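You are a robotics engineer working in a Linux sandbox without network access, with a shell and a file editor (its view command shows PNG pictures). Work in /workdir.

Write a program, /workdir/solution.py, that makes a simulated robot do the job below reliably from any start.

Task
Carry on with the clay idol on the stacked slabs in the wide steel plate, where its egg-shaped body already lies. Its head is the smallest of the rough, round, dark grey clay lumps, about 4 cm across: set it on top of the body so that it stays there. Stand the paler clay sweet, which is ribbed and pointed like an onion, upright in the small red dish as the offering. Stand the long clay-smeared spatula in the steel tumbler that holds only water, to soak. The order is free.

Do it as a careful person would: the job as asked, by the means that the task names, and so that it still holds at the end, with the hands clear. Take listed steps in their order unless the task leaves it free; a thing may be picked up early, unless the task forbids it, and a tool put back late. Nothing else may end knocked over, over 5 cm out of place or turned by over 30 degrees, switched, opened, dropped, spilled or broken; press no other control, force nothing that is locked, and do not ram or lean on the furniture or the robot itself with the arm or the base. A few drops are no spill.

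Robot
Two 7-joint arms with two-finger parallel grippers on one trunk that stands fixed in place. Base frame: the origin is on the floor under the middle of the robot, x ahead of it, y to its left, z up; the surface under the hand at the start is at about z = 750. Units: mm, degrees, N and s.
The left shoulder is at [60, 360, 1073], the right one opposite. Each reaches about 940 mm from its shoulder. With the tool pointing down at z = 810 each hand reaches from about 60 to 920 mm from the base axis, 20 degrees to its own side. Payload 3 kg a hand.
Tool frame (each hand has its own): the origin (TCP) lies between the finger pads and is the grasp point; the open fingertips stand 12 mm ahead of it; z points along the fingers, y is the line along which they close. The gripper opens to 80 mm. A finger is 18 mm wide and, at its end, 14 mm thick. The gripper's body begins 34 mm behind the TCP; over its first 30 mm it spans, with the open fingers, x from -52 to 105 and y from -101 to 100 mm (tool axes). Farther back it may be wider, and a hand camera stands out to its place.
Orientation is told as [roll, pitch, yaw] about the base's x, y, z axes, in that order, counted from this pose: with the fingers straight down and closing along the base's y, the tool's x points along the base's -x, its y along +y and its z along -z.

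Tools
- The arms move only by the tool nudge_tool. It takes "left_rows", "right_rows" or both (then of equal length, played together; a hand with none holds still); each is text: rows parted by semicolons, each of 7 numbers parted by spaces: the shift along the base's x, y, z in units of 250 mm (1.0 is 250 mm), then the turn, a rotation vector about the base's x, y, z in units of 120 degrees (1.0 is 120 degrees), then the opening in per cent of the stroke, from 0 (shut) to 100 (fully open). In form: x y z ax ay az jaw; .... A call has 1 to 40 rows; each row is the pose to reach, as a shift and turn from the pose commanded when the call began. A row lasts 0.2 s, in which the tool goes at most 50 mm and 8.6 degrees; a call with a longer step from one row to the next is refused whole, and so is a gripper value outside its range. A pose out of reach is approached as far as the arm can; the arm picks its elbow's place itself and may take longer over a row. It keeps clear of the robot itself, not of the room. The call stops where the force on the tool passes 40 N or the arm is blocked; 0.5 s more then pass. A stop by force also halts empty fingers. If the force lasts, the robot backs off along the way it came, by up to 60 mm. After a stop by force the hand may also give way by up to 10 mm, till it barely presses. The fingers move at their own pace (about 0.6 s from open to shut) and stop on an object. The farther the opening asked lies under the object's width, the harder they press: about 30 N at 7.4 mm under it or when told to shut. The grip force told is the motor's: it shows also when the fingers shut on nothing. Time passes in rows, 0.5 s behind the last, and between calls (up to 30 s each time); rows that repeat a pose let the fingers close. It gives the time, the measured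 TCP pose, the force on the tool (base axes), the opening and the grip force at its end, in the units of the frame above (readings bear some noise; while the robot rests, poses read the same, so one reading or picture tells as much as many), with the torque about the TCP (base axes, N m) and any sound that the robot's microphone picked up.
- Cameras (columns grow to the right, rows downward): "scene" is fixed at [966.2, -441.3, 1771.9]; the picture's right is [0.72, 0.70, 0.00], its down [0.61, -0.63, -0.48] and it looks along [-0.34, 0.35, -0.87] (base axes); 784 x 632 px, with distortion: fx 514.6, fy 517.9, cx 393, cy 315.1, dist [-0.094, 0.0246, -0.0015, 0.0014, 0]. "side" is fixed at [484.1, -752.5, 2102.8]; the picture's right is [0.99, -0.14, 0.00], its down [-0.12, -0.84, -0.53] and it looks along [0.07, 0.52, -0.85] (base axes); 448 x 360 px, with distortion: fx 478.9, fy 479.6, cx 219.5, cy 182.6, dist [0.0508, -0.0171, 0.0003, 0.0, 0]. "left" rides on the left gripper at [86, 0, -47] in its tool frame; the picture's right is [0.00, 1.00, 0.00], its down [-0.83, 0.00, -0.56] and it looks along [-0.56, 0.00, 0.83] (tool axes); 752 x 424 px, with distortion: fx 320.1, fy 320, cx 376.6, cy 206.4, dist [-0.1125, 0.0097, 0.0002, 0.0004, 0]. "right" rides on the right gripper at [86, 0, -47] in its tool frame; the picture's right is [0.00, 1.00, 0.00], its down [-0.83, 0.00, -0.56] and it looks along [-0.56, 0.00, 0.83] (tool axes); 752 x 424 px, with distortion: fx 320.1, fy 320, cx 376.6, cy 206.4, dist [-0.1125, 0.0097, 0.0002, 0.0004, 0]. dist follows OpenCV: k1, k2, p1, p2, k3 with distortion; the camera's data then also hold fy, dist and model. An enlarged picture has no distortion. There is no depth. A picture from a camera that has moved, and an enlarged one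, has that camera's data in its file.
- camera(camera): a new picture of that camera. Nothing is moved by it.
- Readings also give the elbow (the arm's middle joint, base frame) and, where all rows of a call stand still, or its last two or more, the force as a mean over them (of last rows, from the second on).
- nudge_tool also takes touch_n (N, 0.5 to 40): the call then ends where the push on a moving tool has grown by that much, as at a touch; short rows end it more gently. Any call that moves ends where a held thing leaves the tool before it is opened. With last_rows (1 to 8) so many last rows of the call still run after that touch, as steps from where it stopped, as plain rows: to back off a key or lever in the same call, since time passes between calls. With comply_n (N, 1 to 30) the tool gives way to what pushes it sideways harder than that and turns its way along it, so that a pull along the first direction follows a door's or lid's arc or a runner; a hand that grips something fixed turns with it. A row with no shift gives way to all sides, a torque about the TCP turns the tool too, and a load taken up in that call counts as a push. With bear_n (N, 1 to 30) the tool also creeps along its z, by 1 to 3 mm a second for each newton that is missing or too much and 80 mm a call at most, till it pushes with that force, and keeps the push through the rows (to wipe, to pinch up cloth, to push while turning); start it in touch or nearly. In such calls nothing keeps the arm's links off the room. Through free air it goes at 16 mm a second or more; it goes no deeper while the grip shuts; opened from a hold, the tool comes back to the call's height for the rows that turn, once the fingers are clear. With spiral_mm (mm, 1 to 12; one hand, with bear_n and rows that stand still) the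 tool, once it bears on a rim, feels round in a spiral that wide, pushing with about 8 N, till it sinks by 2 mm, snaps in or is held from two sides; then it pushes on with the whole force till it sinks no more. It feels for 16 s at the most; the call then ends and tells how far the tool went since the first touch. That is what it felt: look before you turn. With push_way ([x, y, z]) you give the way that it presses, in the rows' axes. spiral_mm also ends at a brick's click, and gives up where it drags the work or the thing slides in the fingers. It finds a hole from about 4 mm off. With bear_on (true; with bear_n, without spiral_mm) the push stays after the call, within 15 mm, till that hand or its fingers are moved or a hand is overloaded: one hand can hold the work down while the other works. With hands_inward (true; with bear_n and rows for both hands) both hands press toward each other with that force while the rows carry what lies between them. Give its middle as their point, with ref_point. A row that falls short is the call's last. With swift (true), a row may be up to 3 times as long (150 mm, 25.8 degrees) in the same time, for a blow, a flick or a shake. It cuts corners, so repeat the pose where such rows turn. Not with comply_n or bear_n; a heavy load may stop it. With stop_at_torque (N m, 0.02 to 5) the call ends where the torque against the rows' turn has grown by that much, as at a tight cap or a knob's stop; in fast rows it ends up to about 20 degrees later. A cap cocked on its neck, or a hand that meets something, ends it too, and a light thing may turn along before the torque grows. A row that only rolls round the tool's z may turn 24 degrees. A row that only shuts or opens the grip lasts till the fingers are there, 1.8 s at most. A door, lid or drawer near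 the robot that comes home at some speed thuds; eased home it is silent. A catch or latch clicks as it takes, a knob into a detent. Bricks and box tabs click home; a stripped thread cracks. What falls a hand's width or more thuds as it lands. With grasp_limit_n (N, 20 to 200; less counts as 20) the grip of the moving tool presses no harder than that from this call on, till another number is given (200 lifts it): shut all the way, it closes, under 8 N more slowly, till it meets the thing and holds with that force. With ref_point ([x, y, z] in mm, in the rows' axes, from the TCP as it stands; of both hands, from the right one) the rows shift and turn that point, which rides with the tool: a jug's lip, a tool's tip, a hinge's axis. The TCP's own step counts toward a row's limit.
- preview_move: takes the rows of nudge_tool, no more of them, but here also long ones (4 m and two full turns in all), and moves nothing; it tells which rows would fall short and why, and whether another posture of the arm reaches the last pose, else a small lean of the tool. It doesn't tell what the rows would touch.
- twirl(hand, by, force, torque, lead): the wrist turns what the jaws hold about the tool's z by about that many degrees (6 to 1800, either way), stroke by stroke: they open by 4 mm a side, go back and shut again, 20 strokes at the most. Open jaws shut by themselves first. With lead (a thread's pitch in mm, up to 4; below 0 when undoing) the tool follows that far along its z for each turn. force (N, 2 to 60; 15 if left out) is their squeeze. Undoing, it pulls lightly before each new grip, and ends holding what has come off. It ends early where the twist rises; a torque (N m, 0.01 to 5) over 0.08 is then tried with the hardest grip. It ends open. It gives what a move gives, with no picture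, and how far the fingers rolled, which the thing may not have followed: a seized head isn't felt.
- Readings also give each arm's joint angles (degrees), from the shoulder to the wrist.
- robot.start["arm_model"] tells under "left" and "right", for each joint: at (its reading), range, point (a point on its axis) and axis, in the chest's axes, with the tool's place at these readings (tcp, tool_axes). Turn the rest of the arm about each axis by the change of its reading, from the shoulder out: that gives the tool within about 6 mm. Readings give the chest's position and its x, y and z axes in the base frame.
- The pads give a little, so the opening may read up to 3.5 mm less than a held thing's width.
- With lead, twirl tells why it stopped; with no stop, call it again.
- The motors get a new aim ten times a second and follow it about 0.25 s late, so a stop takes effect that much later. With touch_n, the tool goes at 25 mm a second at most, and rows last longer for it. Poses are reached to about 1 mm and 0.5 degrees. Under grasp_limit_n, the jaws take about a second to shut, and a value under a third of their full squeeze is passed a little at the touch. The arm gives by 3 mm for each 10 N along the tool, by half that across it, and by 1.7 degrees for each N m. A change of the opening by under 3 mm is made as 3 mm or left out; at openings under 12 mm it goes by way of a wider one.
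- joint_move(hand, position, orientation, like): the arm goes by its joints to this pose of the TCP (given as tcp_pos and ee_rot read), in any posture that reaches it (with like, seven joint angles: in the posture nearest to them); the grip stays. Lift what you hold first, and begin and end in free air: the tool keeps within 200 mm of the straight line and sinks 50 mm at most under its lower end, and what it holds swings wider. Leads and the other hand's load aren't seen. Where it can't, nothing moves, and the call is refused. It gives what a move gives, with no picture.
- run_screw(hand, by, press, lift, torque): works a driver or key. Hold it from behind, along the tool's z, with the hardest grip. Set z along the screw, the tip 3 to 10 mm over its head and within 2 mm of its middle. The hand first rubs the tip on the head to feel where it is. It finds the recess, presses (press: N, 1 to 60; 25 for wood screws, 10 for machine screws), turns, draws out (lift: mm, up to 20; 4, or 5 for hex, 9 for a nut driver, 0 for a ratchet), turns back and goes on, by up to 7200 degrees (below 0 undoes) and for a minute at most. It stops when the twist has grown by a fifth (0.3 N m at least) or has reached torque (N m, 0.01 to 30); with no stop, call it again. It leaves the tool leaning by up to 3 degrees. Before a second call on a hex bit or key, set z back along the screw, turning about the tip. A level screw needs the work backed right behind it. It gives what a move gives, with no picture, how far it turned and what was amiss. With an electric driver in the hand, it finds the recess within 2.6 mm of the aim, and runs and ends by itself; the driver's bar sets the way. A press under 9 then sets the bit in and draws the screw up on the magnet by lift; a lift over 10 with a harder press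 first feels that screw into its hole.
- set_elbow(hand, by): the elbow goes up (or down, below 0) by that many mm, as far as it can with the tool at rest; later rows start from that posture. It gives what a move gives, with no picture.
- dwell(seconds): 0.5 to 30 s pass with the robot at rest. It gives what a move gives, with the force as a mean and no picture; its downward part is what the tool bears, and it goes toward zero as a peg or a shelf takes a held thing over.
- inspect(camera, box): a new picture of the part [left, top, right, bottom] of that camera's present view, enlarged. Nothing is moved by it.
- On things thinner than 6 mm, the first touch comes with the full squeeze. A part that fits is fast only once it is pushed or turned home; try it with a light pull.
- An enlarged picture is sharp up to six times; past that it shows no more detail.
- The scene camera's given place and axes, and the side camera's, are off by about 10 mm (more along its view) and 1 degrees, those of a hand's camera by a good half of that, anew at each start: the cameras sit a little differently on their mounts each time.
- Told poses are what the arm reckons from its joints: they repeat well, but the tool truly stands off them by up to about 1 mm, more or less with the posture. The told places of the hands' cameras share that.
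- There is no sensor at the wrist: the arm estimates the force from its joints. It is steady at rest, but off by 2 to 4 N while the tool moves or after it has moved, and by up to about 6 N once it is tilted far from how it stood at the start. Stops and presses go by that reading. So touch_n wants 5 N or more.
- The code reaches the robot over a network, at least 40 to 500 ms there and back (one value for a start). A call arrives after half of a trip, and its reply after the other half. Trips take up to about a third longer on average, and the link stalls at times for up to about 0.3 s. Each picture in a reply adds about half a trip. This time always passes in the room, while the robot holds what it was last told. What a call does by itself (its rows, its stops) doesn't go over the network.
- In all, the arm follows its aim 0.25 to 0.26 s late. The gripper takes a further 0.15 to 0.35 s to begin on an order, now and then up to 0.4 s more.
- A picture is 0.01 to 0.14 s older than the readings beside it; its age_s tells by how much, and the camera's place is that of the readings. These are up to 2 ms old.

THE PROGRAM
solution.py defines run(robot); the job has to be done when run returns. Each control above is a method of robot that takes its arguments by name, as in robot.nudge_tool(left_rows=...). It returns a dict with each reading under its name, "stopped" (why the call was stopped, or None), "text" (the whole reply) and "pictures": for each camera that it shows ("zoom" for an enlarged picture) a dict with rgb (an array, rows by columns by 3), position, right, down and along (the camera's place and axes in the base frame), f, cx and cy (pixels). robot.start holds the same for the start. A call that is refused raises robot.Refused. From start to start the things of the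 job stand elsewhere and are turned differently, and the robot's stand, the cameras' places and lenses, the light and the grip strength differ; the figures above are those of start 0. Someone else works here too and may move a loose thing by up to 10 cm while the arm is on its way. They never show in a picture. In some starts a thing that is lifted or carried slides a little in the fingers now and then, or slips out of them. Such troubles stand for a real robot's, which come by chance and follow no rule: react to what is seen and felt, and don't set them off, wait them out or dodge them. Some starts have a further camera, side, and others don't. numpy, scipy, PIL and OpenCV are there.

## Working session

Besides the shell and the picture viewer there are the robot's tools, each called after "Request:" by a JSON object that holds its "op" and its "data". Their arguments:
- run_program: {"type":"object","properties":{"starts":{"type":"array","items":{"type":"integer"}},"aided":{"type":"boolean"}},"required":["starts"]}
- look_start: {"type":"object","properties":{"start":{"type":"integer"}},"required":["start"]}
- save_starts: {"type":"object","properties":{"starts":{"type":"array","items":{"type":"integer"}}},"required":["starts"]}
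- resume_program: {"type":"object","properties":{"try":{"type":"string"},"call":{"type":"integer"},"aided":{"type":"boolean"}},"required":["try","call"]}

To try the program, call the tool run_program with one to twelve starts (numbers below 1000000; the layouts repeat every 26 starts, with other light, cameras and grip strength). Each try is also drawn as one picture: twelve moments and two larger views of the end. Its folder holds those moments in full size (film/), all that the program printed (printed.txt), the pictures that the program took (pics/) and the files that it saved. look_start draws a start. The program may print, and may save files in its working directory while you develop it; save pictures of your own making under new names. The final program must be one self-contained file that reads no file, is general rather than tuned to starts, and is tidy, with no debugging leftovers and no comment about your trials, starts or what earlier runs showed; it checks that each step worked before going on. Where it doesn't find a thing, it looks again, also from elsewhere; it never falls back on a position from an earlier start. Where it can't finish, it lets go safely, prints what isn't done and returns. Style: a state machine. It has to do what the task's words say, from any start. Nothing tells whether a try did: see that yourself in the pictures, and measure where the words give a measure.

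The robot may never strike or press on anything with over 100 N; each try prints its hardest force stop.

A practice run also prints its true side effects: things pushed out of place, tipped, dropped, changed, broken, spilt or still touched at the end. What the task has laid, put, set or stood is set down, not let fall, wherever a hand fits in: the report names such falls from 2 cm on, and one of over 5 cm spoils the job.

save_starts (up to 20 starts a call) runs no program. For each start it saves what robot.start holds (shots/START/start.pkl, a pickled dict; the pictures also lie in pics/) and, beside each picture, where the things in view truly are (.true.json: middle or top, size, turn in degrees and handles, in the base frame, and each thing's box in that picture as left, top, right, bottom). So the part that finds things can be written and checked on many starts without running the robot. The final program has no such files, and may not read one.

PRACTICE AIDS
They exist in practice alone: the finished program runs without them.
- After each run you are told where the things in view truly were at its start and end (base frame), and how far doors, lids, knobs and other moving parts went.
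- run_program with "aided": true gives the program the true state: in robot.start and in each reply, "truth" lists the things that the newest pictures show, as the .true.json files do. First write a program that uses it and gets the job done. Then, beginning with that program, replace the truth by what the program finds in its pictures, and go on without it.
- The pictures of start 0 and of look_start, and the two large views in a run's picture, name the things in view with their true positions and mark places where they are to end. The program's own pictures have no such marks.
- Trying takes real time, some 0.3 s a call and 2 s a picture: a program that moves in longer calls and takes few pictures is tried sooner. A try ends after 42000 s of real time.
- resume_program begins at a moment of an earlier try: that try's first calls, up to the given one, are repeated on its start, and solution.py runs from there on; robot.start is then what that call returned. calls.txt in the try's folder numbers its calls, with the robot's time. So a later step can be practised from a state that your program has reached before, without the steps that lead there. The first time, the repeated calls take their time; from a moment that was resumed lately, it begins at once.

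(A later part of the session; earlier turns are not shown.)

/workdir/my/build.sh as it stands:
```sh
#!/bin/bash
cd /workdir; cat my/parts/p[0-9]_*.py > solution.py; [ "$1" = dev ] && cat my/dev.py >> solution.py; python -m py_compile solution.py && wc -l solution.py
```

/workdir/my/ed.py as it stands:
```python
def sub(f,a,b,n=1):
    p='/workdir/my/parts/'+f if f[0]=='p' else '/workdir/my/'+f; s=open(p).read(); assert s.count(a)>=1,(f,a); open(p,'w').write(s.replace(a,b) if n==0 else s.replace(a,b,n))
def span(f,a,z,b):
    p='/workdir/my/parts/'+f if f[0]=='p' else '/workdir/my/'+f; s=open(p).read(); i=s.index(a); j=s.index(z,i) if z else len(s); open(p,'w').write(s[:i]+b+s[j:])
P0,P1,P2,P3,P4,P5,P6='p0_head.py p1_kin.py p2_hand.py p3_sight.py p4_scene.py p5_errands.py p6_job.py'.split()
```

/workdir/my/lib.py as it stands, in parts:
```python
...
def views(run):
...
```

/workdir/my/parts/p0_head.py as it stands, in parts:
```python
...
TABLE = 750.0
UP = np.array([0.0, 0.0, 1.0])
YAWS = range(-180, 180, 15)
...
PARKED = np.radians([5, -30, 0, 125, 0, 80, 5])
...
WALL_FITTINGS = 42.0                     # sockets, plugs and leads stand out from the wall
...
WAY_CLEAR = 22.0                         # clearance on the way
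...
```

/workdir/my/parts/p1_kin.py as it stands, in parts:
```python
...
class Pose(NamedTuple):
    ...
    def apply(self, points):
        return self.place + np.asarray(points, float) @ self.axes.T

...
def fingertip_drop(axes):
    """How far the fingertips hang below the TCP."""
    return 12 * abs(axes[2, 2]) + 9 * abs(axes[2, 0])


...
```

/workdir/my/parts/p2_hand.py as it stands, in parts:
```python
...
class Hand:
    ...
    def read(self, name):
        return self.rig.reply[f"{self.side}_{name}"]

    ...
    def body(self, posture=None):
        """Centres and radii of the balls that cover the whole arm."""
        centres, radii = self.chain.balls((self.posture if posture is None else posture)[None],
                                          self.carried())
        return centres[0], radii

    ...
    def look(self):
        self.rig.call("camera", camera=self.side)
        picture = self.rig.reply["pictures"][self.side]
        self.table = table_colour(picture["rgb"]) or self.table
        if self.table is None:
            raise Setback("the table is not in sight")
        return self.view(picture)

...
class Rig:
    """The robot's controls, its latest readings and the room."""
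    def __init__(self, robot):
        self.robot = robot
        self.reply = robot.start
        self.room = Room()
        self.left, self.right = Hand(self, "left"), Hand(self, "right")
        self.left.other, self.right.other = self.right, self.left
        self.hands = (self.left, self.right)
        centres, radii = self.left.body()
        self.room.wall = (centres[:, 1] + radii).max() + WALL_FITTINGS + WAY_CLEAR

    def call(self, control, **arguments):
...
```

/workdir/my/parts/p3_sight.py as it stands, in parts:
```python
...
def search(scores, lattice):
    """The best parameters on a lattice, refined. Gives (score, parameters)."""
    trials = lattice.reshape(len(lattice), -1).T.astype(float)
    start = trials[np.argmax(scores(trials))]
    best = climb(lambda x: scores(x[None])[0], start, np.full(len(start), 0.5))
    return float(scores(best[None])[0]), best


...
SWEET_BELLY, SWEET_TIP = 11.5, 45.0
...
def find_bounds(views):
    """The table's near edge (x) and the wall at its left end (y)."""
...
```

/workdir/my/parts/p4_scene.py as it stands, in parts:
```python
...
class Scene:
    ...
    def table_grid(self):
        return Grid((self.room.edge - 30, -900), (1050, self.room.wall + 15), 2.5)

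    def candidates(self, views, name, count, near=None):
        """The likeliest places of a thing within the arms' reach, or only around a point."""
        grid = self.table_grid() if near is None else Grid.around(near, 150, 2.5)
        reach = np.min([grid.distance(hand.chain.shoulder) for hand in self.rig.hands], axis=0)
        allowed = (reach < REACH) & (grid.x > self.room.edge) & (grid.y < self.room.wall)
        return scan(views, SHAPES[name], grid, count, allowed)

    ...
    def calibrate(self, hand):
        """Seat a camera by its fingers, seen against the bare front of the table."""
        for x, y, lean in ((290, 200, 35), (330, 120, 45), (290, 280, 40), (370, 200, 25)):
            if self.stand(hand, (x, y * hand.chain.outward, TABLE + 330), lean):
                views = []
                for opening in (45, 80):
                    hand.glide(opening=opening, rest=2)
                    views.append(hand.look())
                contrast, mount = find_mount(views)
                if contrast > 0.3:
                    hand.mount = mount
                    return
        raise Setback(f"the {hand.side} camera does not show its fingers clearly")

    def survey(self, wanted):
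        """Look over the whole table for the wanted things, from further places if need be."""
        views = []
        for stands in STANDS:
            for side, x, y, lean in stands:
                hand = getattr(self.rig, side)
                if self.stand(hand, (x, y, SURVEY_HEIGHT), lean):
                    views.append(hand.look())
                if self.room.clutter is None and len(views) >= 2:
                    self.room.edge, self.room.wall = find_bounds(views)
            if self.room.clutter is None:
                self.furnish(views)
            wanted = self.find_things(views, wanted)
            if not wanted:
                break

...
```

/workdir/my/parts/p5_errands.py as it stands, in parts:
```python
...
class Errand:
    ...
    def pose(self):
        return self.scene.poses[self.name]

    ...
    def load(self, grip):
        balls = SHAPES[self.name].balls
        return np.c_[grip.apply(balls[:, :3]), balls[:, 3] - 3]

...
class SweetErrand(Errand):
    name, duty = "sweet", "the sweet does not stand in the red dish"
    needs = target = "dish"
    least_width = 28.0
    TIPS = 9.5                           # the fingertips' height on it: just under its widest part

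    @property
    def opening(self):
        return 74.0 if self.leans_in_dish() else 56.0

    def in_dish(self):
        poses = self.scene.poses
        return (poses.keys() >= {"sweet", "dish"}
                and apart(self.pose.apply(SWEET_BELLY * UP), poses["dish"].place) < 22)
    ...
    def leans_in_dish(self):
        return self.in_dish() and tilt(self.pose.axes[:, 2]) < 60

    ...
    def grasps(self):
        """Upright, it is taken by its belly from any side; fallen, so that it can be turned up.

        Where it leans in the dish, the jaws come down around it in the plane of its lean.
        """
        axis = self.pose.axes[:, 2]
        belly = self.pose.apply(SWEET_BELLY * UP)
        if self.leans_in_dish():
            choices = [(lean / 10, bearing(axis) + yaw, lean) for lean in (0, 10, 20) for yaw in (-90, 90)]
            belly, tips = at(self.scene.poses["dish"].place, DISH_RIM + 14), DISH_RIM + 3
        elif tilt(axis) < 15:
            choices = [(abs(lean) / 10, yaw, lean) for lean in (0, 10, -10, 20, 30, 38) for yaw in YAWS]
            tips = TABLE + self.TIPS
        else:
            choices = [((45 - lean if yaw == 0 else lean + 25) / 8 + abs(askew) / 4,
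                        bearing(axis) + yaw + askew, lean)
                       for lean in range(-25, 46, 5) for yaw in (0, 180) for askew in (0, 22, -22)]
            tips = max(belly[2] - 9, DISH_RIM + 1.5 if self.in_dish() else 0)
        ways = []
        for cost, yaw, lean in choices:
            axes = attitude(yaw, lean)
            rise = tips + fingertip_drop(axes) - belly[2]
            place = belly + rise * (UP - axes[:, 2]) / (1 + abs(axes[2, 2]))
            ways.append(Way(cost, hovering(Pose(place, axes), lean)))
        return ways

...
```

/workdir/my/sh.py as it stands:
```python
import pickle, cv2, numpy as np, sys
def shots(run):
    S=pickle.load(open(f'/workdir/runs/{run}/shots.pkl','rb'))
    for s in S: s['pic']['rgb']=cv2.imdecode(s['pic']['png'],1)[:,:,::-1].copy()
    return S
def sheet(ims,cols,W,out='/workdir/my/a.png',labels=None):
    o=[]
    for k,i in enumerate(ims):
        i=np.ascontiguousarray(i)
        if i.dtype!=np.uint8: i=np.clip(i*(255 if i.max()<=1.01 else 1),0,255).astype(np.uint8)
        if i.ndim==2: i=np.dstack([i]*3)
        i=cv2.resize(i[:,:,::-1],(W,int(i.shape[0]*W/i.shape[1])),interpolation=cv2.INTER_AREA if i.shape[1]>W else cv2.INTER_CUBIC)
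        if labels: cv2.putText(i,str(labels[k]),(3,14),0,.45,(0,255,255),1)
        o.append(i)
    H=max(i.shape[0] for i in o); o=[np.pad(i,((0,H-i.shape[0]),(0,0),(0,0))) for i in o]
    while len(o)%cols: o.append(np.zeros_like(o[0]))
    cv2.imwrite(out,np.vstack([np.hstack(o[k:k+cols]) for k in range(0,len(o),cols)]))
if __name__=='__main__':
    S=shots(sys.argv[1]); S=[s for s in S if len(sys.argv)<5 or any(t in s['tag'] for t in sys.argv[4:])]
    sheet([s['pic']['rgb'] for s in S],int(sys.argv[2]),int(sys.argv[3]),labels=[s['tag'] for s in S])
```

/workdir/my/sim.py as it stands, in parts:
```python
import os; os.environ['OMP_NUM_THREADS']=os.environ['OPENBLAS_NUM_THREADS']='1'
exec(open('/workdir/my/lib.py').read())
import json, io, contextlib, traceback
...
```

View /workdir/runs/020_start105/film.png

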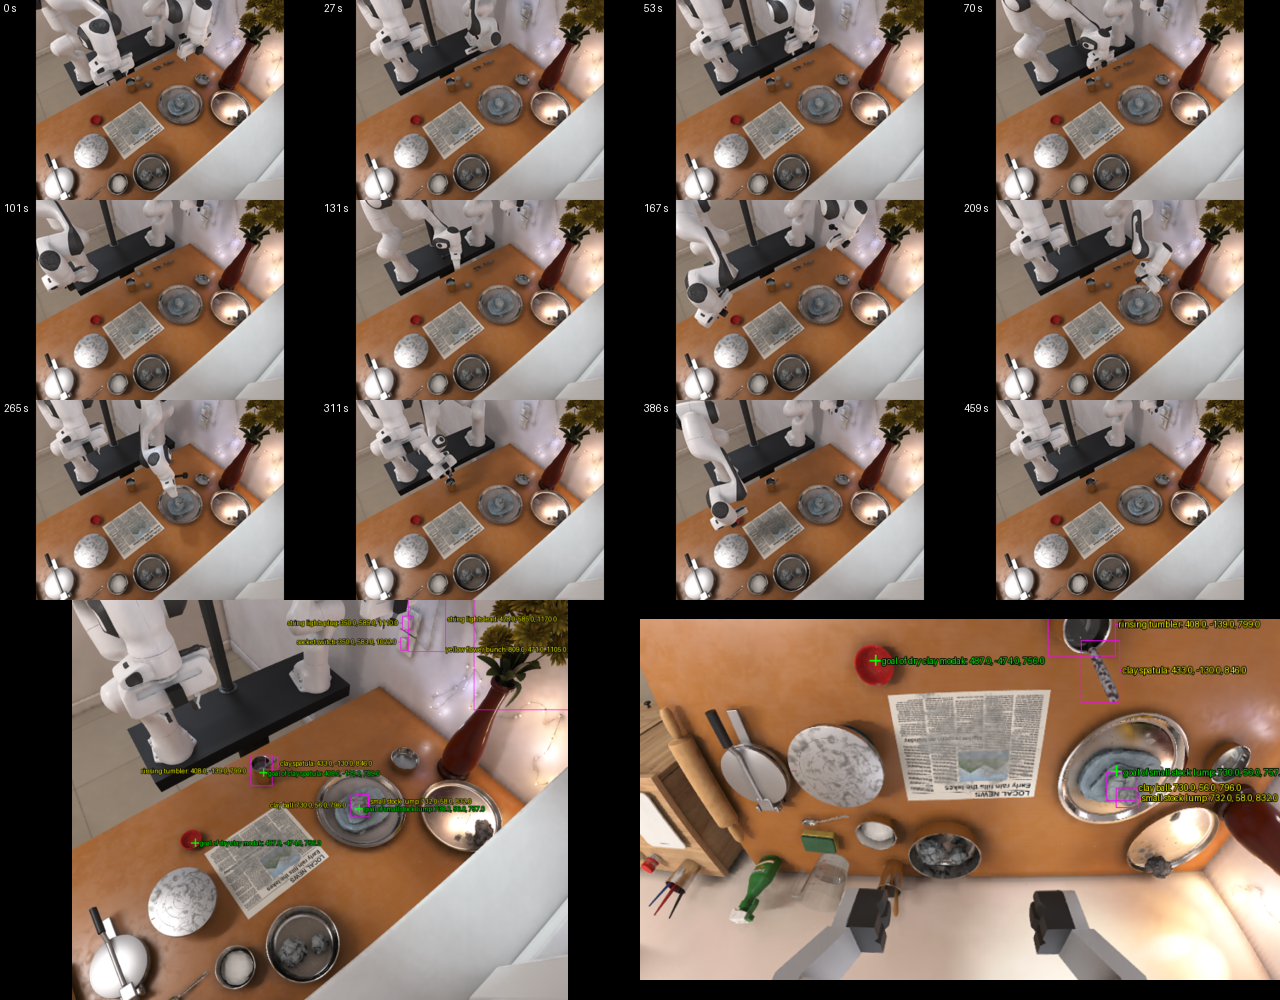

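```bash
cd /workdir; sed -n 111,150p runs/020_start105/log.txt | cut -c1-260; echo; grep -n -B8 -A8 "^setback in grasp" runs/020_start111/log.txt | cut -c1-260
```

```text
   pic 22 right  approach
    scan (['tumbler'], [(0.37, 464, -41)])
    scan (['dish'], [])
   NOTE sweet [307. -13. 750.] err 
116.2 nudge right [307.1, -12.1, 811.7] [0.0, -0.1, 60.2] F [-0.3, 0.1, -0.5] w 56.0 0.1 {'touch_n': 8.0}  
   pic 23 right  approach
    scan (['tumbler'], [])
    scan (['dish'], [])
   NOTE sweet [307. -12. 750.] err 
119.2 nudge right [307.2, -11.7, 771.2] [0.0, -0.2, 60.3] F [-1.0, -0.8, 0.3] w 56.0 0.1 {'touch_n': 8.0}  
STATE grasp ('sweet', 'right', 'deliver') cpu 34
121.3 nudge right [307.3, -11.7, 771.3] [0.0, -0.2, 59.9] F [-0.5, -1.0, 0.5] w 35.6 21.5 {'grasp_limit_n': 25}  
122.6 nudge right [307.5, -11.9, 782.8] [0.0, -0.2, 59.8] F [0.0, -0.6, -2.6] w 35.6 21.7   
124.1 nudge right [306.5, -12.4, 813.6] [0.0, 0.0, 60.0] F [-0.7, -1.6, -0.4] w 23.8 0.1  STOP stopped in row 3 (right hand): the held thing left the tool; the commanded pose is now the measured one 
setback in grasp: stopped in row 3 (right hand): the held thing left the tool; the commanded pose is now the measured one
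STATE recover ('sweet', 'right', 'deliver') cpu 34
125.4 nudge right [306.7, -12.2, 813.3] [0.0, 0.0, 60.0] F [-0.8, -1.3, -0.3] w 55.6 0.1   
   SOUND , -242.0, 1363.9] right joints allow a turn about the tool's z of: [170.0, -250.0] chest position: [-0.1, 0.0, 1073.0] chest axes: [[1.0, 0.0, 0.0], [0.0, 1.0, 0.0], [0.0, 0.0, 1.0]] heard: thud, thud
126.7 nudge right [306.9, -12.2, 843.9] [0.0, 0.0, 59.9] F [-0.7, -1.2, -1.1] w 55.6 0.1   
128.0 nudge right [306.4, -12.3, 874.4] [0.0, 0.0, 59.9] F [-1.3, -1.4, -1.1] w 55.6 0.1   
STATE calibrate  cpu 34
STATE survey  cpu 34
133.1 joint right [428.7, -199.7, 1101.0] [0.2, 25.0, 0.0] F [0.8, 0.1, 0.6] w 55.6 0.1   [ 51 -14 -30 125   3  90  23]
   pic 24 right  survey
135.0 joint left [428.0, 199.9, 1101.1] [0.0, 24.8, 0.0] F [3.3, 0.9, -1.7] w 80.0 0.1   [ 19 -12   1 125   8  90  18]
   pic 25 left  survey
136.9 joint right [428.0, -469.9, 1101.2] [0.3, 24.7, 0.2] F [-0.5, 1.3, -0.1] w 55.6 0.0   [ 31 -19 -40 127 -14  93  -3]
   pic 26 right  survey
138.6 joint left [464.5, 361.2, 1106.6] [-0.4, 20.3, 0.1] F [0.8, 0.7, -1.5] w 80.0 0.0   [  6 -14  -6 126  -1  88   1]
   pic 27 left  survey
141.4 joint left [518.4, 40.4, 1121.3] [0.2, 8.0, -0.1] F [1.1, -0.1, 0.1] w 80.0 0.1   [ 21   4  12 104   3  78  33]
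   pic 28 left  survey
    scan (['tumbler'], [(0.63, 411, -143), (0.31, 724, -562), (0.19, 621, 308)])
   NOTE tumbler [ 411. -143.  750.] err 
    scan (['dish'], [(0.75, 487, -479), (0.75, 486, -479)])
   NOTE dish [ 487. -479.  750.] err 
    scan (['spatula'], [(0.71, 360, 306), (0.71, 360, 306), (0.71, 360, 306), (0.47, 343, 106), (0.47, 343, 106), (0.47, 343, 106)])
   NOTE spatula [360. 306. 750.] err 
    scan (['sweet'], [(0.47, 448, -24), (0.33, 658, -709), (0.32, 583, -818), (0.29, 343, 156), (0.23, 575, -425), (0.22, 350, 289)])
148.3 joint left [467.1, 325.9, 1238.0] [-0.3, -5.1, -0.1] F [2.4, -0.7, -0.2] w 80.0 0.0   [  5 -30   0 125   0  80   5]

68-58.2 nudge left [370.2, 278.3, 812.7] [-0.1, 9.9, -14.8] F [-1.0, -0.1, 3.5] w 55.9 0.1 {'touch_n': 8.0}  
69-   pic 15 left  approach
70-    scan (['tumbler'], [])
71-    scan (['dish'], [])
72-60.9 nudge left [363.3, 280.1, 772.9] [0.0, 9.9, -14.9] F [-0.8, 0.1, 3.1] w 55.9 0.0 {'touch_n': 8.0}  
73-STATE grasp ('sweet', 'left', 'deliver') cpu 13
74-62.7 nudge left [363.2, 280.1, 772.9] [0.0, 9.9, -14.9] F [-0.8, 0.1, 3.1] w 37.2 22.4 {'grasp_limit_n': 25}  
75-65.1 nudge left [364.8, 279.5, 790.5] [0.0, 9.6, -14.9] F [-1.3, -0.2, 12.5] w 23.6 8.6  STOP stopped in row 3 (left hand): the held thing left the tool; the commanded pose is now the measured one 
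76:setback in grasp: stopped in row 3 (left hand): the held thing left the tool; the commanded pose is now the measured one
77-STATE recover ('sweet', 'left', 'deliver') cpu 13
78-66.8 nudge left [364.8, 279.6, 790.4] [0.0, 9.6, -14.9] F [-1.5, -0.6, 1.3] w 55.8 0.0   
79-67.9 nudge left [368.0, 278.2, 816.2] [0.0, 9.6, -14.8] F [-1.7, 0.0, 0.9] w 55.8 0.0   
80-69.3 nudge left [368.6, 277.9, 870.9] [0.0, 9.5, -14.9] F [-0.6, -0.1, 1.9] w 55.8 0.0   
81-STATE calibrate  cpu 13
82-STATE survey  cpu 13
83-74.0 joint right [427.7, -201.1, 1101.0] [0.0, 24.9, -0.3] F [0.8, 1.2, -1.2] w 80.1 0.0   [ 19 -12   0 125   8  90  18]
84-   pic 16 right  survey
--
265-    scan (['dish'], [])
266-   NOTE spatula [435. 289. 750.] err 
267-273.1 nudge left [451.7, 341.9, 767.6] [0.2, 35.1, -107.6] F [-1.4, 0.2, 5.6] w 35.9 0.1 {'touch_n': 8.0}  
268-STATE grasp ('spatula', 'left', 'deliver') cpu 38
269-274.5 nudge left [451.7, 342.0, 767.6] [0.2, 35.1, -107.6] F [-1.3, 0.3, 5.7] w 12.8 34.7 {'grasp_limit_n': 45}  
270-   pic 58 left  close
271-275.9 nudge left [451.9, 341.9, 779.3] [0.2, 35.1, -107.6] F [-2.5, -0.4, 0.6] w 12.8 35.5   
272-277.4 nudge left [446.5, 325.8, 804.0] [0.2, 35.1, -107.6] F [-1.3, -0.5, 0.3] w 0.0 27.4  STOP stopped in row 3 (left hand): the held thing left the tool; the commanded pose is now the measured one 
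273:setback in grasp: stopped in row 3 (left hand): the held thing left the tool; the commanded pose is now the measured one
274-STATE recover ('spatula', 'left', 'deliver') cpu 38
275-278.8 nudge left [446.6, 325.8, 804.0] [0.2, 35.1, -107.6] F [-1.4, -0.4, 0.4] w 36.0 0.0   
276-280.1 nudge left [441.1, 309.3, 829.0] [0.2, 35.1, -107.6] F [-1.0, 1.4, 1.6] w 36.0 0.1   
277-281.5 nudge left [440.4, 309.3, 874.9] [0.2, 35.0, -107.6] F [-1.9, 2.0, 0.3] w 36.0 0.1   
278-STATE calibrate  cpu 38
279-STATE survey  cpu 38
280-286.4 joint right [427.9, -201.2, 1101.5] [0.2, 25.1, 0.1] F [-0.3, 1.4, 0.5] w 55.8 0.0   [ 18 -12   1 125   8  91  17]
281-   pic 59 right  survey
```

```bash
cd /workdir; grep -H -A1 -B3 -i "left the tool\|slipped out" runs/0*/log.txt | grep -v "pic\|STATE" | cut -c1-200 | grep -i "nudge\|joint" | grep -i "STOP"
```

```text
runs/007_start3/log.txt:15.5 nudge left [445.5, 29.9, 768.9] [-0.1, 0.1, 0.2] F [-1.1, -2.1, 3.6] w 32.8 15.0 {'grasp_limit_n': 20} stopped in row 2 (left hand): the held thing left the tool; the comm
runs/007_start6/log.txt:14.2 nudge left [444.9, -70.2, 769.0] [0.1, 0.0, -0.1] F [1.2, -2.0, 4.6] w 33.8 14.2 {'grasp_limit_n': 20} stopped in row 2 (left hand): the held thing left the tool; the comm
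runs/007_start7/log.txt:16.2 nudge left [445.4, -70.0, 768.8] [0.1, -0.2, -30.0] F [-2.0, 0.9, 0.8] w 34.6 2.1 {'grasp_limit_n': 20} stopped in row 2 (left hand): the held thing left the tool; the com
runs/008_start6/log.txt:44.4 nudge left [444.8, -70.8, 768.5] [0.0, -0.1, -79.9] F [-0.6, 0.7, 2.1] w 38.5 2.0 {'grasp_limit_n': 200} stopped in row 1 (left hand): the held thing left the tool; the co
runs/008_start7/log.txt:18.9 nudge left [445.0, -69.8, 768.6] [-0.1, -0.2, 0.1] F [-1.3, 1.1, 1.3] w 37.7 0.1 {'grasp_limit_n': 200} stopped in row 1 (left hand): the held thing left the tool; the com
runs/008_start7/log.txt:43.1 nudge left [445.3, -71.0, 768.7] [0.0, 0.1, -79.8] F [-0.9, 1.5, 1.2] w 37.7 0.0 {'grasp_limit_n': 200} stopped in row 1 (left hand): the held thing left the tool; the com
runs/009_start0/log.txt:18.4 nudge left [444.9, -69.8, 768.1] [-0.1, 39.9, 59.8] F [-1.5, -1.1, 0.9] w 42.6 2.2 {'grasp_limit_n': 20} stopped in row 1 (left hand): the held thing left the tool; the co
runs/010_start4/log.txt:158.7 nudge left [492.6, 184.9, 810.6] [0.1, -0.2, -14.9] F [-0.4, 0.0, 0.0] w 35.5 0.0  STOP stopped in row 3 (left hand): the held thing left the tool; the commanded pose is 
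runs/010_start4/log.txt:232.4 nudge left [493.3, 184.3, 769.1] [0.1, -0.1, -14.9] F [-0.5, -1.1, -0.9] w 34.8 39.0 {'grasp_limit_n': 20} STOP stopped in row 1 (left hand): the held thing left the tool
runs/011_start0/log.txt-139.4 nudge right [730.8, 6.9, 830.5] [0.1, 42.0, 164.9] F [-1.8, 0.2, 0.3] w 42.4 2.5 {'touch_n': 5} STOP stopped in row 9 (right hand): the force on the tool changed by as mu
runs/011_start0/log.txt:141.1 nudge right [730.2, 6.6, 825.6] [0.1, 42.1, 165.0] F [-2.5, 1.6, 0.6] w 43.7 0.1  STOP stopped in row 6 (right hand): the held thing left the tool; the commanded pose is 
runs/011_start3/log.txt:143.7 nudge left [421.0, 209.3, 813.4] [0.1, -0.1, 15.1] F [-0.4, 0.0, 1.1] w 31.5 0.1  STOP stopped in row 3 (left hand): the held thing left the tool; the commanded pose is n
runs/011_start3/log.txt:375.6 joint left [444.2, 199.0, 1031.7] [-0.2, 18.1, 5.1] F [0.0, -2.0, 1.7] w 23.4 0.0  STOP stopped (left hand): the held thing left the tool; the commanded pose is now the m
runs/011_start6/log.txt:557.2 nudge right [443.6, -73.5, 768.6] [0.0, 0.0, 59.9] F [0.0, -0.5, -0.1] w 41.4 0.1  STOP stopped in row 1 (right hand): the held thing left the tool; the commanded pose is
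runs/011_start8/log.txt:240.6 nudge right [427.8, -430.8, 803.5] [-0.1, -0.1, -135.1] F [-2.4, 1.2, 10.6] w 13.8 25.1  STOP stopped in row 3 (right hand): the held thing left the tool; the commanded p
runs/011_start8/log.txt:298.6 nudge right [428.6, -431.0, 822.7] [0.2, -0.1, -135.1] F [0.7, 0.7, -1.4] w 0.0 0.0  STOP stopped in row 3 (right hand): the held thing left the tool; the commanded pose 
runs/011_start8/log.txt:353.5 nudge right [428.6, -432.0, 822.1] [0.0, 0.1, -135.0] F [-0.1, 0.9, -1.2] w 3.2 0.1  STOP stopped in row 3 (right hand): the held thing left the tool; the commanded pose 
runs/011_start8/log.txt:408.3 nudge right [428.7, -432.4, 824.2] [-0.1, 0.0, -134.9] F [-0.1, 1.4, -1.2] w 0.0 34.9  STOP stopped in row 3 (right hand): the held thing left the tool; the commanded pos
runs/011_start8/log.txt:464.0 nudge right [428.2, -433.5, 822.1] [0.2, 0.2, -135.0] F [0.6, 0.4, -0.7] w 0.0 30.5  STOP stopped in row 3 (right hand): the held thing left the tool; the commanded pose 
runs/012_start0/log.txt:34.4 nudge left [362.6, 117.3, 817.5] [0.0, 0.1, -36.2] F [0.7, 0.0, -0.2] w 8.2 0.0  STOP stopped in row 3 (left hand): the held thing left the tool; the commanded pose is now
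runs/012_start1/log.txt:75.0 nudge right [352.0, -47.5, 810.8] [0.0, -0.2, -64.0] F [-1.0, 0.8, -2.1] w 0.0 5.8  STOP stopped in row 3 (right hand): the held thing left the tool; the commanded pose is
runs/012_start1/log.txt:109.0 nudge right [350.7, -43.5, 817.5] [0.2, 0.0, -59.9] F [-0.3, -1.0, -1.1] w 4.2 0.1  STOP stopped in row 3 (right hand): the held thing left the tool; the commanded pose i
runs/012_start1/log.txt:145.3 nudge right [351.1, -43.2, 810.2] [0.1, 0.1, -54.1] F [-2.0, -0.1, 0.2] w 8.4 0.1  STOP stopped in row 3 (right hand): the held thing left the tool; the commanded pose is
runs/012_start1/log.txt:180.2 nudge right [350.3, -41.5, 807.0] [-0.1, 0.1, -35.6] F [-1.4, 0.9, 1.5] w 2.2 0.1  STOP stopped in row 3 (right hand): the held thing left the tool; the commanded pose is
runs/012_start1/log.txt:215.1 nudge right [356.1, -39.8, 817.8] [0.1, -0.1, -30.5] F [-0.7, 0.4, -1.5] w 4.2 0.0  STOP stopped in row 3 (right hand): the held thing left the tool; the commanded pose i
runs/012_start5/log.txt:37.5 nudge left [356.8, 132.9, 817.6] [-0.1, -0.2, -48.5] F [-0.4, 1.0, -0.1] w 7.0 0.0  STOP stopped in row 3 (left hand): the held thing left the tool; the commanded pose is 
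runs/012_start6/log.txt:38.8 nudge right [278.0, -14.6, 817.4] [0.0, 0.1, 43.0] F [0.0, 0.4, -1.4] w 0.0 19.8  STOP stopped in row 3 (right hand): the held thing left the tool; the commanded pose is n
runs/012_start6/log.txt:69.7 nudge right [279.1, -9.7, 810.9] [-0.2, 0.0, 50.9] F [-0.3, 0.5, -2.6] w 0.0 20.5  STOP stopped in row 3 (right hand): the held thing left the tool; the commanded pose is 
runs/012_start6/log.txt:100.7 nudge right [273.0, -12.9, 817.1] [0.1, 0.0, 34.7] F [0.2, 0.0, -1.8] w 0.0 20.5  STOP stopped in row 3 (right hand): the held thing left the tool; the commanded pose is 
runs/012_start6/log.txt:134.6 nudge right [280.4, -7.2, 811.0] [-0.1, 0.0, 30.2] F [0.4, -0.5, -1.5] w 0.0 19.7  STOP stopped in row 3 (right hand): the held thing left the tool; the commanded pose is
runs/012_start6/log.txt:167.8 nudge right [274.9, -4.6, 810.6] [0.2, -0.1, 60.7] F [0.3, 1.0, -1.8] w 15.7 0.1  STOP stopped in row 3 (right hand): the held thing left the tool; the commanded pose is 
runs/012_start8/log.txt:76.8 nudge left [390.1, 42.9, 807.1] [-0.1, -0.1, -44.3] F [-1.6, 0.2, 0.0] w 14.0 0.0  STOP stopped in row 3 (left hand): the held thing left the tool; the commanded pose is n
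runs/012_start8/log.txt:114.3 nudge left [394.4, 43.2, 807.4] [0.0, 0.0, -77.6] F [-1.0, -0.7, 0.0] w 8.0 0.0  STOP stopped in row 3 (left hand): the held thing left the tool; the commanded pose is no
runs/012_start8/log.txt:152.0 nudge left [392.3, 38.3, 806.3] [-0.1, 0.1, -71.3] F [-0.3, -0.6, -0.3] w 28.8 0.0  STOP stopped in row 3 (left hand): the held thing left the tool; the commanded pose is
runs/012_start8/log.txt:188.9 nudge left [394.6, 36.0, 807.4] [-0.2, 0.1, -41.9] F [-0.6, -0.2, 0.1] w 18.0 0.1  STOP stopped in row 3 (left hand): the held thing left the tool; the commanded pose is 
runs/012_start8/log.txt:226.0 nudge left [394.6, 38.6, 805.7] [-0.1, 0.0, -68.8] F [0.5, 0.6, 1.2] w 23.2 0.1  STOP stopped in row 3 (left hand): the held thing left the tool; the commanded pose is no
runs/014_start2/log.txt:159.7 nudge right [443.8, -68.1, 768.8] [0.1, 0.1, -165.2] F [0.7, 0.2, 0.3] w 35.0 12.5 {'grasp_limit_n': 20} STOP stopped in row 1 (right hand): the held thing left the tool;
runs/014_start2/log.txt:241.9 nudge left [366.9, 447.2, 806.9] [0.1, -18.0, 51.2] F [-0.7, 0.4, -0.5] w 0.0 15.8  STOP stopped in row 2 (left hand): the held thing left the tool; the commanded pose is
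runs/014_start2/log.txt:289.7 nudge left [358.2, 438.0, 810.9] [0.1, -9.8, 51.4] F [2.1, -0.4, -1.6] w 0.0 17.3  STOP stopped in row 1 (left hand): the held thing left the tool; the commanded pose is 
runs/014_start21/log.txt:202.9 nudge left [409.1, 390.8, 806.1] [0.0, 28.1, 24.8] F [0.6, 0.4, 0.4] w 0.0 27.9  STOP stopped in row 3 (left hand): the held thing left the tool; the commanded pose is n
runs/014_start3/log.txt:129.0 nudge left [444.8, 29.5, 768.2] [0.2, 0.0, 29.9] F [0.2, 0.1, 2.6] w 41.4 5.4 {'grasp_limit_n': 20} STOP stopped in row 1 (left hand): the held thing left the tool; the c
runs/014_start4/log.txt:70.5 nudge right [364.4, -560.4, 849.5] [0.2, 0.1, -45.2] F [-0.3, -1.5, -0.4] w 23.0 0.1 {'touch_n': 8.0} STOP stopped in row 8 (right hand): the held thing left the tool; the
runs/014_start7/log.txt:144.3 nudge right [446.0, -69.4, 768.0] [0.1, 0.0, 45.2] F [-0.5, -0.9, -1.4] w 44.5 5.3 {'grasp_limit_n': 20} STOP stopped in row 1 (right hand): the held thing left the tool;
runs/015_start1/log.txt:144.6 nudge left [595.1, 306.9, 768.9] [0.1, -0.1, 0.1] F [-2.0, 1.1, 1.6] w 39.5 2.8 {'grasp_limit_n': 20} STOP stopped in row 1 (left hand): the held thing left the tool; the
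runs/015_start9/log.txt:134.8 nudge left [395.8, -19.1, 768.9] [0.2, -0.1, -44.9] F [-1.2, 0.2, 1.7] w 38.5 0.0  STOP stopped in row 2 (left hand): the held thing left the tool; the commanded pose is 
runs/016_start26/log.txt:140.7 nudge right [444.6, -67.5, 768.1] [0.2, 42.1, 60.1] F [-1.3, -0.1, -1.5] w 44.0 5.1 {'grasp_limit_n': 20} STOP stopped in row 1 (right hand): the held thing left the too
runs/016_start26/log.txt:161.8 nudge right [729.4, 7.4, 829.7] [0.2, 42.2, 165.1] F [0.8, 0.0, 3.2] w 42.0 4.9  STOP stopped in row 2 (right hand): the held thing left the tool; the commanded pose is 
runs/016_start27/log.txt:189.0 nudge left [444.8, -15.4, 768.9] [-0.1, -0.1, 30.1] F [1.4, 0.7, 2.9] w 38.0 9.6 {'grasp_limit_n': 20} STOP stopped in row 1 (left hand): the held thing left the tool; t
runs/016_start31/log.txt:133.8 nudge left [443.9, -19.4, 768.9] [-0.2, 0.1, -89.8] F [-0.8, -0.3, 1.5] w 34.5 11.3 {'grasp_limit_n': 20} STOP stopped in row 1 (left hand): the held thing left the tool
runs/016_start35/log.txt:54.9 nudge left [346.6, 274.9, 790.1] [0.0, 9.6, -15.1] F [-0.9, 2.9, 12.2] w 22.2 20.3  STOP stopped in row 3 (left hand): the held thing left the tool; the commanded pose is
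runs/016_start37/log.txt:61.2 nudge right [352.5, 107.8, 880.2] [0.0, -0.2, 45.1] F [-1.1, -0.7, -1.0] w 25.8 0.1  STOP stopped in row 5 (right hand): the held thing left the tool; the commanded pose 
runs/016_start37/log.txt:249.8 nudge right [445.7, -67.9, 768.4] [0.0, 20.0, 74.9] F [-0.6, 0.6, 1.3] w 39.1 0.7  STOP stopped in row 2 (right hand): the held thing left the tool; the commanded pose i
runs/016_start39/log.txt:165.0 nudge right [732.6, 6.2, 830.6] [0.0, -0.2, 165.2] F [-0.5, 0.4, 2.5] w 42.3 2.5 {'touch_n': 5} STOP stopped in row 8 (right hand): the held thing left the tool; the com
runs/016_start40/log.txt:201.6 nudge left [517.4, 309.5, 807.5] [-0.2, 20.1, 1.0] F [-0.8, 1.5, -2.9] w 0.0 15.7  STOP stopped in row 2 (left hand): the held thing left the tool; the commanded pose is
runs/017_start43/log.txt:188.3 nudge left [500.4, 455.2, 807.7] [0.0, 20.0, 77.5] F [0.1, -1.3, -0.1] w 0.0 19.8  STOP stopped in row 2 (left hand): the held thing left the tool; the commanded pose is
runs/017_start45/log.txt:84.2 nudge right [463.2, 78.1, 813.8] [0.1, -0.1, 105.0] F [1.0, 0.0, -1.1] w 28.4 0.1  STOP stopped in row 3 (right hand): the held thing left the tool; the commanded pose is
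runs/017_start46/log.txt:124.4 nudge right [444.8, -68.1, 768.4] [0.0, 29.9, -45.2] F [0.5, -1.8, 0.9] w 39.4 2.3 {'grasp_limit_n': 20} STOP stopped in row 1 (right hand): the held thing left the tool
runs/017_start48/log.txt:128.7 nudge left [395.9, -21.8, 768.7] [0.0, 0.0, 15.1] F [-1.4, 0.9, 0.2] w 38.4 6.2 {'grasp_limit_n': 20} STOP stopped in row 1 (left hand): the held thing left the tool; th
runs/017_start50/log.txt:151.0 nudge right [445.5, -66.8, 768.8] [0.2, -0.2, -14.8] F [-1.2, 1.6, 0.5] w 37.0 10.5 {'grasp_limit_n': 20} STOP stopped in row 1 (right hand): the held thing left the too
runs/017_start51/log.txt:145.2 nudge left [392.8, -17.5, 768.4] [0.1, 0.1, 15.0] F [0.7, -0.5, 0.6] w 38.4 6.2 {'grasp_limit_n': 20} STOP stopped in row 1 (left hand): the held thing left the tool; th
runs/019_start45/log.txt:490.7 nudge right [446.1, 144.4, 858.8] [-0.2, 0.0, 44.9] F [1.1, 0.0, -0.3] w 27.1 0.0  STOP stopped in row 4 (right hand): the held thing left the tool; the commanded pose i
runs/019_start45/log.txt:808.0 joint left [456.8, 358.3, 875.1] [0.1, 20.1, 104.3] F [-0.7, -1.3, -0.7] w 0.0 28.3  STOP stopped (left hand): the held thing left the tool; the commanded pose is now th
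runs/020_start105/log.txt:124.1 nudge right [306.5, -12.4, 813.6] [0.0, 0.0, 60.0] F [-0.7, -1.6, -0.4] w 23.8 0.1  STOP stopped in row 3 (right hand): the held thing left the tool; the commanded pose
runs/020_start108/log.txt:127.4 nudge right [396.4, -69.9, 768.5] [0.1, 0.1, 29.9] F [-2.3, -1.0, 1.5] w 42.4 2.3 {'grasp_limit_n': 20} STOP stopped in row 1 (right hand): the held thing left the tool
runs/020_start109/log.txt:120.0 nudge left [443.5, -19.3, 769.5] [-0.2, 0.0, -89.9] F [-0.1, -0.8, 3.6] w 34.9 11.3 {'grasp_limit_n': 20} STOP stopped in row 1 (left hand): the held thing left the too
runs/020_start111/log.txt:65.1 nudge left [364.8, 279.5, 790.5] [0.0, 9.6, -14.9] F [-1.3, -0.2, 12.5] w 23.6 8.6  STOP stopped in row 3 (left hand): the held thing left the tool; the commanded pose i
runs/020_start111/log.txt:206.0 nudge right [444.5, -70.0, 769.1] [-0.1, -0.2, 44.9] F [0.2, 1.7, 3.0] w 35.9 12.3 {'grasp_limit_n': 20} STOP stopped in row 1 (right hand): the held thing left the too
runs/020_start111/log.txt:277.4 nudge left [446.5, 325.8, 804.0] [0.2, 35.1, -107.6] F [-1.3, -0.5, 0.3] w 0.0 27.4  STOP stopped in row 3 (left hand): the held thing left the tool; the commanded pose
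runs/020_start113/log.txt:124.2 nudge left [396.9, -21.2, 769.3] [-0.2, 19.9, -45.0] F [1.7, 0.2, 0.6] w 38.0 2.1 {'grasp_limit_n': 20} STOP stopped in row 1 (left hand): the held thing left the tool;
runs/020_start115/log.txt:129.6 nudge right [445.5, -69.0, 769.0] [0.1, 19.8, 75.1] F [0.1, 1.1, -0.5] w 39.5 2.9 {'grasp_limit_n': 20} STOP stopped in row 1 (right hand): the held thing left the tool
```

```bash
cd /workdir; cat > my/t12.py <<'EOF'
import glob,re
for d in sorted(glob.glob('/workdir/runs/0*_start*')):
    if int(d.split('/')[-1][:3])<14: continue
    L=open(d+'/log.txt').read().split('\n')
    for i,l in enumerate(L):
        if l.startswith("STATE grasp ('sweet'"):
            R=[]
            for m in L[i+1:i+14]:
                if m.startswith('STATE'): break
                if 'nudge' in m: R.append(m)
            p=re.findall(r'\[([^\]]*)\]',R[0]); 
            print(d.split('/')[-1],l.split("'")[3][0],l.split("'")[5][:3],p[0],'|',p[1],'| w',' '.join('/'.join(re.search(r' w (\S+) (\S+)',r).groups()) for r in R),'OUT' if any('STOP' in r for r in R) else '')
EOF
python my/t12.py
```

```text
014_start16 r del 367.0, 204.7, 774.1 | 0.1, 0.0, 89.9 | w 36.0/23.8 36.0/24.0 36.0/23.7 36.0/24.7 
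014_start2 r del 405.8, 102.3, 774.7 | -0.1, -0.1, 45.1 | w 35.8/22.3 35.8/22.3 35.8/22.4 35.8/21.8 
014_start21 l del 307.0, 185.6, 777.1 | 0.3, 9.9, -29.9 | w 34.4/23.9 33.2/23.7 33.2/23.2 33.2/23.4 
014_start3 r del 490.4, 106.3, 774.3 | 0.0, -0.1, 14.8 | w 37.1/21.9 37.1/21.9 37.1/22.1 36.7/21.0 
014_start4 r del 455.0, 94.5, 774.4 | 0.1, 0.1, 45.1 | w 34.8/21.1 34.8/21.4 34.8/21.6 34.8/21.7 
014_start6 r del 344.5, -85.8, 774.5 | -0.2, 0.0, 14.9 | w 34.7/25.9 34.7/26.4 34.7/25.8 34.7/26.4 
014_start7 l del 366.2, 281.7, 776.6 | -0.3, 10.1, 0.0 | w 34.8/22.0 33.3/25.6 33.3/25.8 33.3/25.0 
014_start8 r del 391.9, 37.5, 775.0 | -0.1, 0.2, 119.9 | w 34.8/21.9 34.8/21.9 34.8/21.9 34.8/21.9 
016_start26 r del 358.9, 117.5, 771.1 | 0.1, -0.1, 44.9 | w 36.2/24.4 36.2/24.5 35.5/22.7 35.5/22.1 
016_start27 r del 311.3, -129.0, 771.5 | -0.1, -0.1, 30.0 | w 37.2/22.7 37.2/22.9 37.2/22.6 37.2/22.5 
016_start31 r del 359.3, 129.9, 771.1 | 0.0, 0.0, 44.8 | w 37.3/21.3 37.3/20.8 37.3/20.7 37.3/20.6 
016_start35 l del 345.7, 275.1, 773.0 | 0.0, 9.9, -15.0 | w 34.8/20.4 22.2/20.3 OUT
016_start35 l del 340.2, 275.9, 771.8 | -0.1, 0.1, 14.9 | w 36.8/20.1 36.8/20.4 36.8/20.9 36.8/20.9 
016_start36 r del 288.2, 192.5, 771.5 | 0.2, 0.2, 90.0 | w 37.5/22.6 37.5/22.7 37.5/23.7 37.5/23.3 
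016_start37 r del 352.9, 107.2, 771.1 | 0.0, 0.0, 45.1 | w 35.7/24.4 35.7/25.0 35.7/25.2 25.8/0.1 OUT
016_start37 r rel 382.2, -16.2, 774.8 | -0.1, -25.1, -160.3 | w 35.0/25.3 35.0/25.2 35.0/24.6 35.0/24.9 
016_start37 r del 397.8, 97.2, 771.6 | 0.1, 0.0, 45.0 | w 34.7/25.1 34.7/25.0 34.7/25.4 34.7/24.7 
016_start38 r del 285.4, -116.5, 773.1 | 0.0, 10.2, 30.0 | w 36.5/24.5 36.5/24.5 36.5/24.0 36.5/23.7 
016_start39 r del 366.2, 283.1, 771.7 | 0.1, 0.1, 60.1 | w 37.3/24.0 37.3/24.1 37.3/24.5 37.3/24.0 
016_start40 r del 344.3, 193.7, 771.0 | 0.0, -0.1, 59.8 | w 35.3/20.1 35.3/20.8 35.3/20.2 35.3/20.5 
016_start41 r del 309.5, 250.6, 771.6 | -0.1, 0.0, 60.0 | w 36.8/24.2 36.8/24.3 36.8/24.4 36.8/23.7 
017_start43 r del 428.9, 114.5, 774.4 | 0.2, 20.0, 75.0 | w 37.4/25.7 37.4/25.2 37.4/24.8 37.4/24.9 
017_start44 r del 325.3, 223.4, 771.7 | 0.2, 0.1, 60.0 | w 36.8/25.3 36.8/24.9 36.8/25.3 36.8/25.4 
017_start45 r del 462.9, 77.7, 771.7 | 0.1, -0.1, 105.0 | w 36.6/23.3 36.6/23.1 28.4/0.1 OUT
017_start46 r del 496.7, 244.3, 771.2 | 0.1, 0.0, 45.0 | w 37.0/24.2 37.0/24.6 37.0/24.2 37.0/24.3 
017_start48 r del 289.3, 107.2, 771.8 | 0.0, -0.1, 60.0 | w 35.9/23.0 35.9/22.6 35.9/22.8 35.9/22.7 
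017_start49 r del 315.9, 72.0, 771.6 | -0.1, 0.1, 60.0 | w 35.9/25.0 35.9/24.2 35.9/25.4 35.9/25.0 
017_start50 r del 305.8, 168.9, 771.6 | 0.0, 0.2, 60.1 | w 37.0/21.7 37.0/22.6 37.0/21.4 37.0/22.3 
017_start51 r del 373.5, 195.7, 770.8 | -0.2, 0.1, 44.8 | w 36.8/22.2 36.8/21.8 36.8/22.6 36.8/21.8 
018_start43 r del 428.3, 114.7, 773.9 | 0.0, 20.1, 75.0 | w 37.4/24.7 37.4/24.5 37.4/24.7 37.4/25.2 
018_start45 r del 464.3, 78.3, 772.2 | -0.1, 0.1, -0.1 | w 37.0/23.4 37.0/23.3 37.0/23.5 37.0/23.5 
018_start51 r del 373.1, 127.1, 771.3 | 0.0, 0.1, 45.0 | w 35.2/22.1 35.2/21.7 35.2/21.5 35.2/21.4 
019_start45 l rel 466.5, 89.6, 774.2 | -0.1, -20.0, -150.3 | w 35.0/22.6 35.0/23.0 35.0/23.1 35.0/23.3 
019_start45 l rel 366.6, 150.3, 773.3 | -0.1, -4.8, 1.5 | w 35.0/22.8 35.0/22.4 35.0/23.0 35.0/22.8 
019_start45 r del 446.6, 144.1, 771.4 | -0.2, -0.1, 44.8 | w 37.3/23.9 37.3/23.5 37.3/23.9 27.1/0.0 OUT
019_start45 l rel 468.6, 132.3, 774.9 | 0.1, 40.0, -21.2 | w 35.3/21.8 35.3/21.3 35.3/21.6 35.3/21.8 
019_start45 r del 373.6, 146.1, 772.0 | -0.2, 0.0, 44.8 | w 36.6/23.1 36.3/22.7 36.3/23.3 36.3/22.5 
020_start104 r del 360.8, 118.6, 771.7 | 0.0, 0.2, 45.1 | w 36.0/24.6 36.0/25.5 36.0/24.5 36.0/24.8 
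020_start105 r del 307.3, -11.7, 771.3 | 0.0, -0.2, 59.9 | w 35.6/21.5 35.6/21.7 23.8/0.1 OUT
020_start106 r del 405.7, 102.1, 771.9 | -0.2, 0.0, 45.1 | w 35.6/23.3 35.6/23.5 35.6/23.6 35.6/23.3 
020_start107 r del 491.0, 106.6, 771.5 | 0.0, -0.2, 14.8 | w 37.0/22.0 37.0/22.1 37.0/22.3 37.0/22.1 
020_start108 r del 456.6, 95.0, 770.8 | 0.1, 0.1, 15.0 | w 36.3/21.4 36.3/21.0 36.3/20.8 36.3/21.1 
020_start109 r del 359.6, 130.3, 771.2 | 0.1, 0.2, 44.8 | w 37.3/19.7 37.3/19.7 37.3/20.0 37.3/19.6 
020_start110 r del 279.6, -15.4, 771.7 | -0.1, 0.2, 29.9 | w 37.2/23.7 37.2/23.9 37.2/23.5 37.2/23.4 
020_start111 l del 363.2, 280.1, 772.9 | 0.0, 9.9, -14.9 | w 37.2/22.4 23.6/8.6 OUT
020_start111 l del 362.3, 280.4, 771.6 | -0.1, -0.1, 15.1 | w 35.9/22.4 35.9/22.2 35.9/22.0 35.9/22.2 
020_start112 r del 392.1, 37.8, 772.0 | 0.2, -0.1, 120.0 | w 34.8/25.5 34.8/24.7 34.8/25.5 34.8/24.6 
020_start113 l del 345.9, 274.7, 772.8 | -0.1, 9.9, -15.2 | w 34.8/23.6 34.8/23.7 34.8/23.1 34.8/23.5 
020_start114 r del 289.2, 193.2, 771.1 | -0.1, 0.0, 60.0 | w 35.1/23.0 35.1/23.1 35.1/23.0 35.1/22.6 
020_start115 r del 352.1, 106.8, 771.6 | -0.1, 0.0, 45.0 | w 35.8/26.8 35.8/26.7 35.8/27.0 35.8/26.8 
```

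```bash
cd /workdir; cat > /tmp/e.py <<'EOF'
import sys; sys.path.insert(0,'/workdir/my')
from ed import *
sub(P2,'''        centres, radii = self.left.body()
        self.room.wall = (centres[:, 1] + radii).max() + WALL_FITTINGS + WAY_CLEAR
''','''        # Till the wall has been seen, the left arm keeps to the room that it takes now or folded.
        widest = max((centres[:, 1] + radii).max() for centres, radii in map(self.left.body, (None, PARKED)))
        self.room.wall = widest + WALL_FITTINGS + WAY_CLEAR
''')
sub(P4,'''                    views.append(hand.look())
                if self.room.clutter is None and len(views) >= 2:
                    self.room.edge, self.room.wall = find_bounds(views)
''','''                    views.append(hand.look())
                    if self.room.clutter is None and side == "left":
                        with suppress(Setback):
                            self.room.edge, self.room.wall = find_bounds(views)
''')
sub(P4,'''        grid = self.table_grid()
        self.room.clutter = grid''','''        self.room.edge, self.room.wall = find_bounds(views)
        grid = self.table_grid()
        self.room.clutter = grid''')
sub(P5,'''    TIPS = 9.5                           # the fingertips' height on it: just under its widest part
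''','''    BELLY_AHEAD = 10.0                   # of the TCP, when upright: the fingertips just reach past it
''')
sub(P5,'''        belly = self.pose.apply(SWEET_BELLY * UP)
        if self.leans_in_dish():''','''        belly, ahead = self.pose.apply(SWEET_BELLY * UP), 0
        if self.leans_in_dish():''')
sub(P5,'''            choices = [(abs(lean) / 10, yaw, lean) for lean in (0, 10, -10, 20, 30, 38) for yaw in YAWS]
            tips = TABLE + self.TIPS
''','''            choices = [(abs(lean) / 8, yaw, lean) for lean in (0, 10, -10, 20, 30, 38) for yaw in YAWS]
            tips, ahead = TABLE + 6, self.BELLY_AHEAD
''')
sub(P5,"rise = tips + fingertip_drop(axes) - belly[2]","rise = max(tips + fingertip_drop(axes) - belly[2], ahead)")
EOF
python /tmp/e.py && my/build.sh dev
cat > /tmp/w.py <<'EOF'
exec(open('/workdir/my/lib.py').read())
class R: pass
for n in range(0,40,3):
    R.start=pickle.load(open(f'/workdir/shots/{n}/start.pkl','rb')); rig=Rig(R)
    print(n,[round((c[:,1]+r).max()) for c,r in map(rig.left.body,(None,PARKED,np.radians([18,-12,1,125,8,90,18])))],round(rig.room.wall),end=' | ')
EOF
python /tmp/w.py; python my/sim.py "[1,7,9,17]" "[0]" v
```

```text
2161 solution.py
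0 [462, 490, 474] 554 | 3 [471, 490, 474] 554 | 6 [450, 490, 474] 554 | 9 [486, 490, 474] 554 | 12 [470, 490, 474] 554 | 15 [481, 490, 474] 554 | 18 [473, 490, 474] 554 | 21 [483, 490, 474] 554 | 24 [475, 490, 474] 554 | 27 [439, 490, 474] 554 | 30 [431, 491, 474] 555 | 33 [471, 490, 474] 554 | 36 [469, 490, 474] 554 | 39 [464, 490, 474] 554 | 1/0 sw:r0 he:l0 sp:l35 112 25 [923, 912, 1050] [2, 1, 4] [] 
7/0 sw:l0 he:r0 sp:l35 122 25 [915, 936, 1050] [2, 2, 6] [] 
9/0 sw:l10 he:l10 sp:l35 112 14 [899, 912, 1037] [1, 1, 5] [] 
17/0 sw:r20 he:l0 sp:l20 115 22 [909, 912, 1008] [1, 1, 5] [] 
n 4 with setbacks 0 not done 0 relays 0 cpu 22.0 25
```

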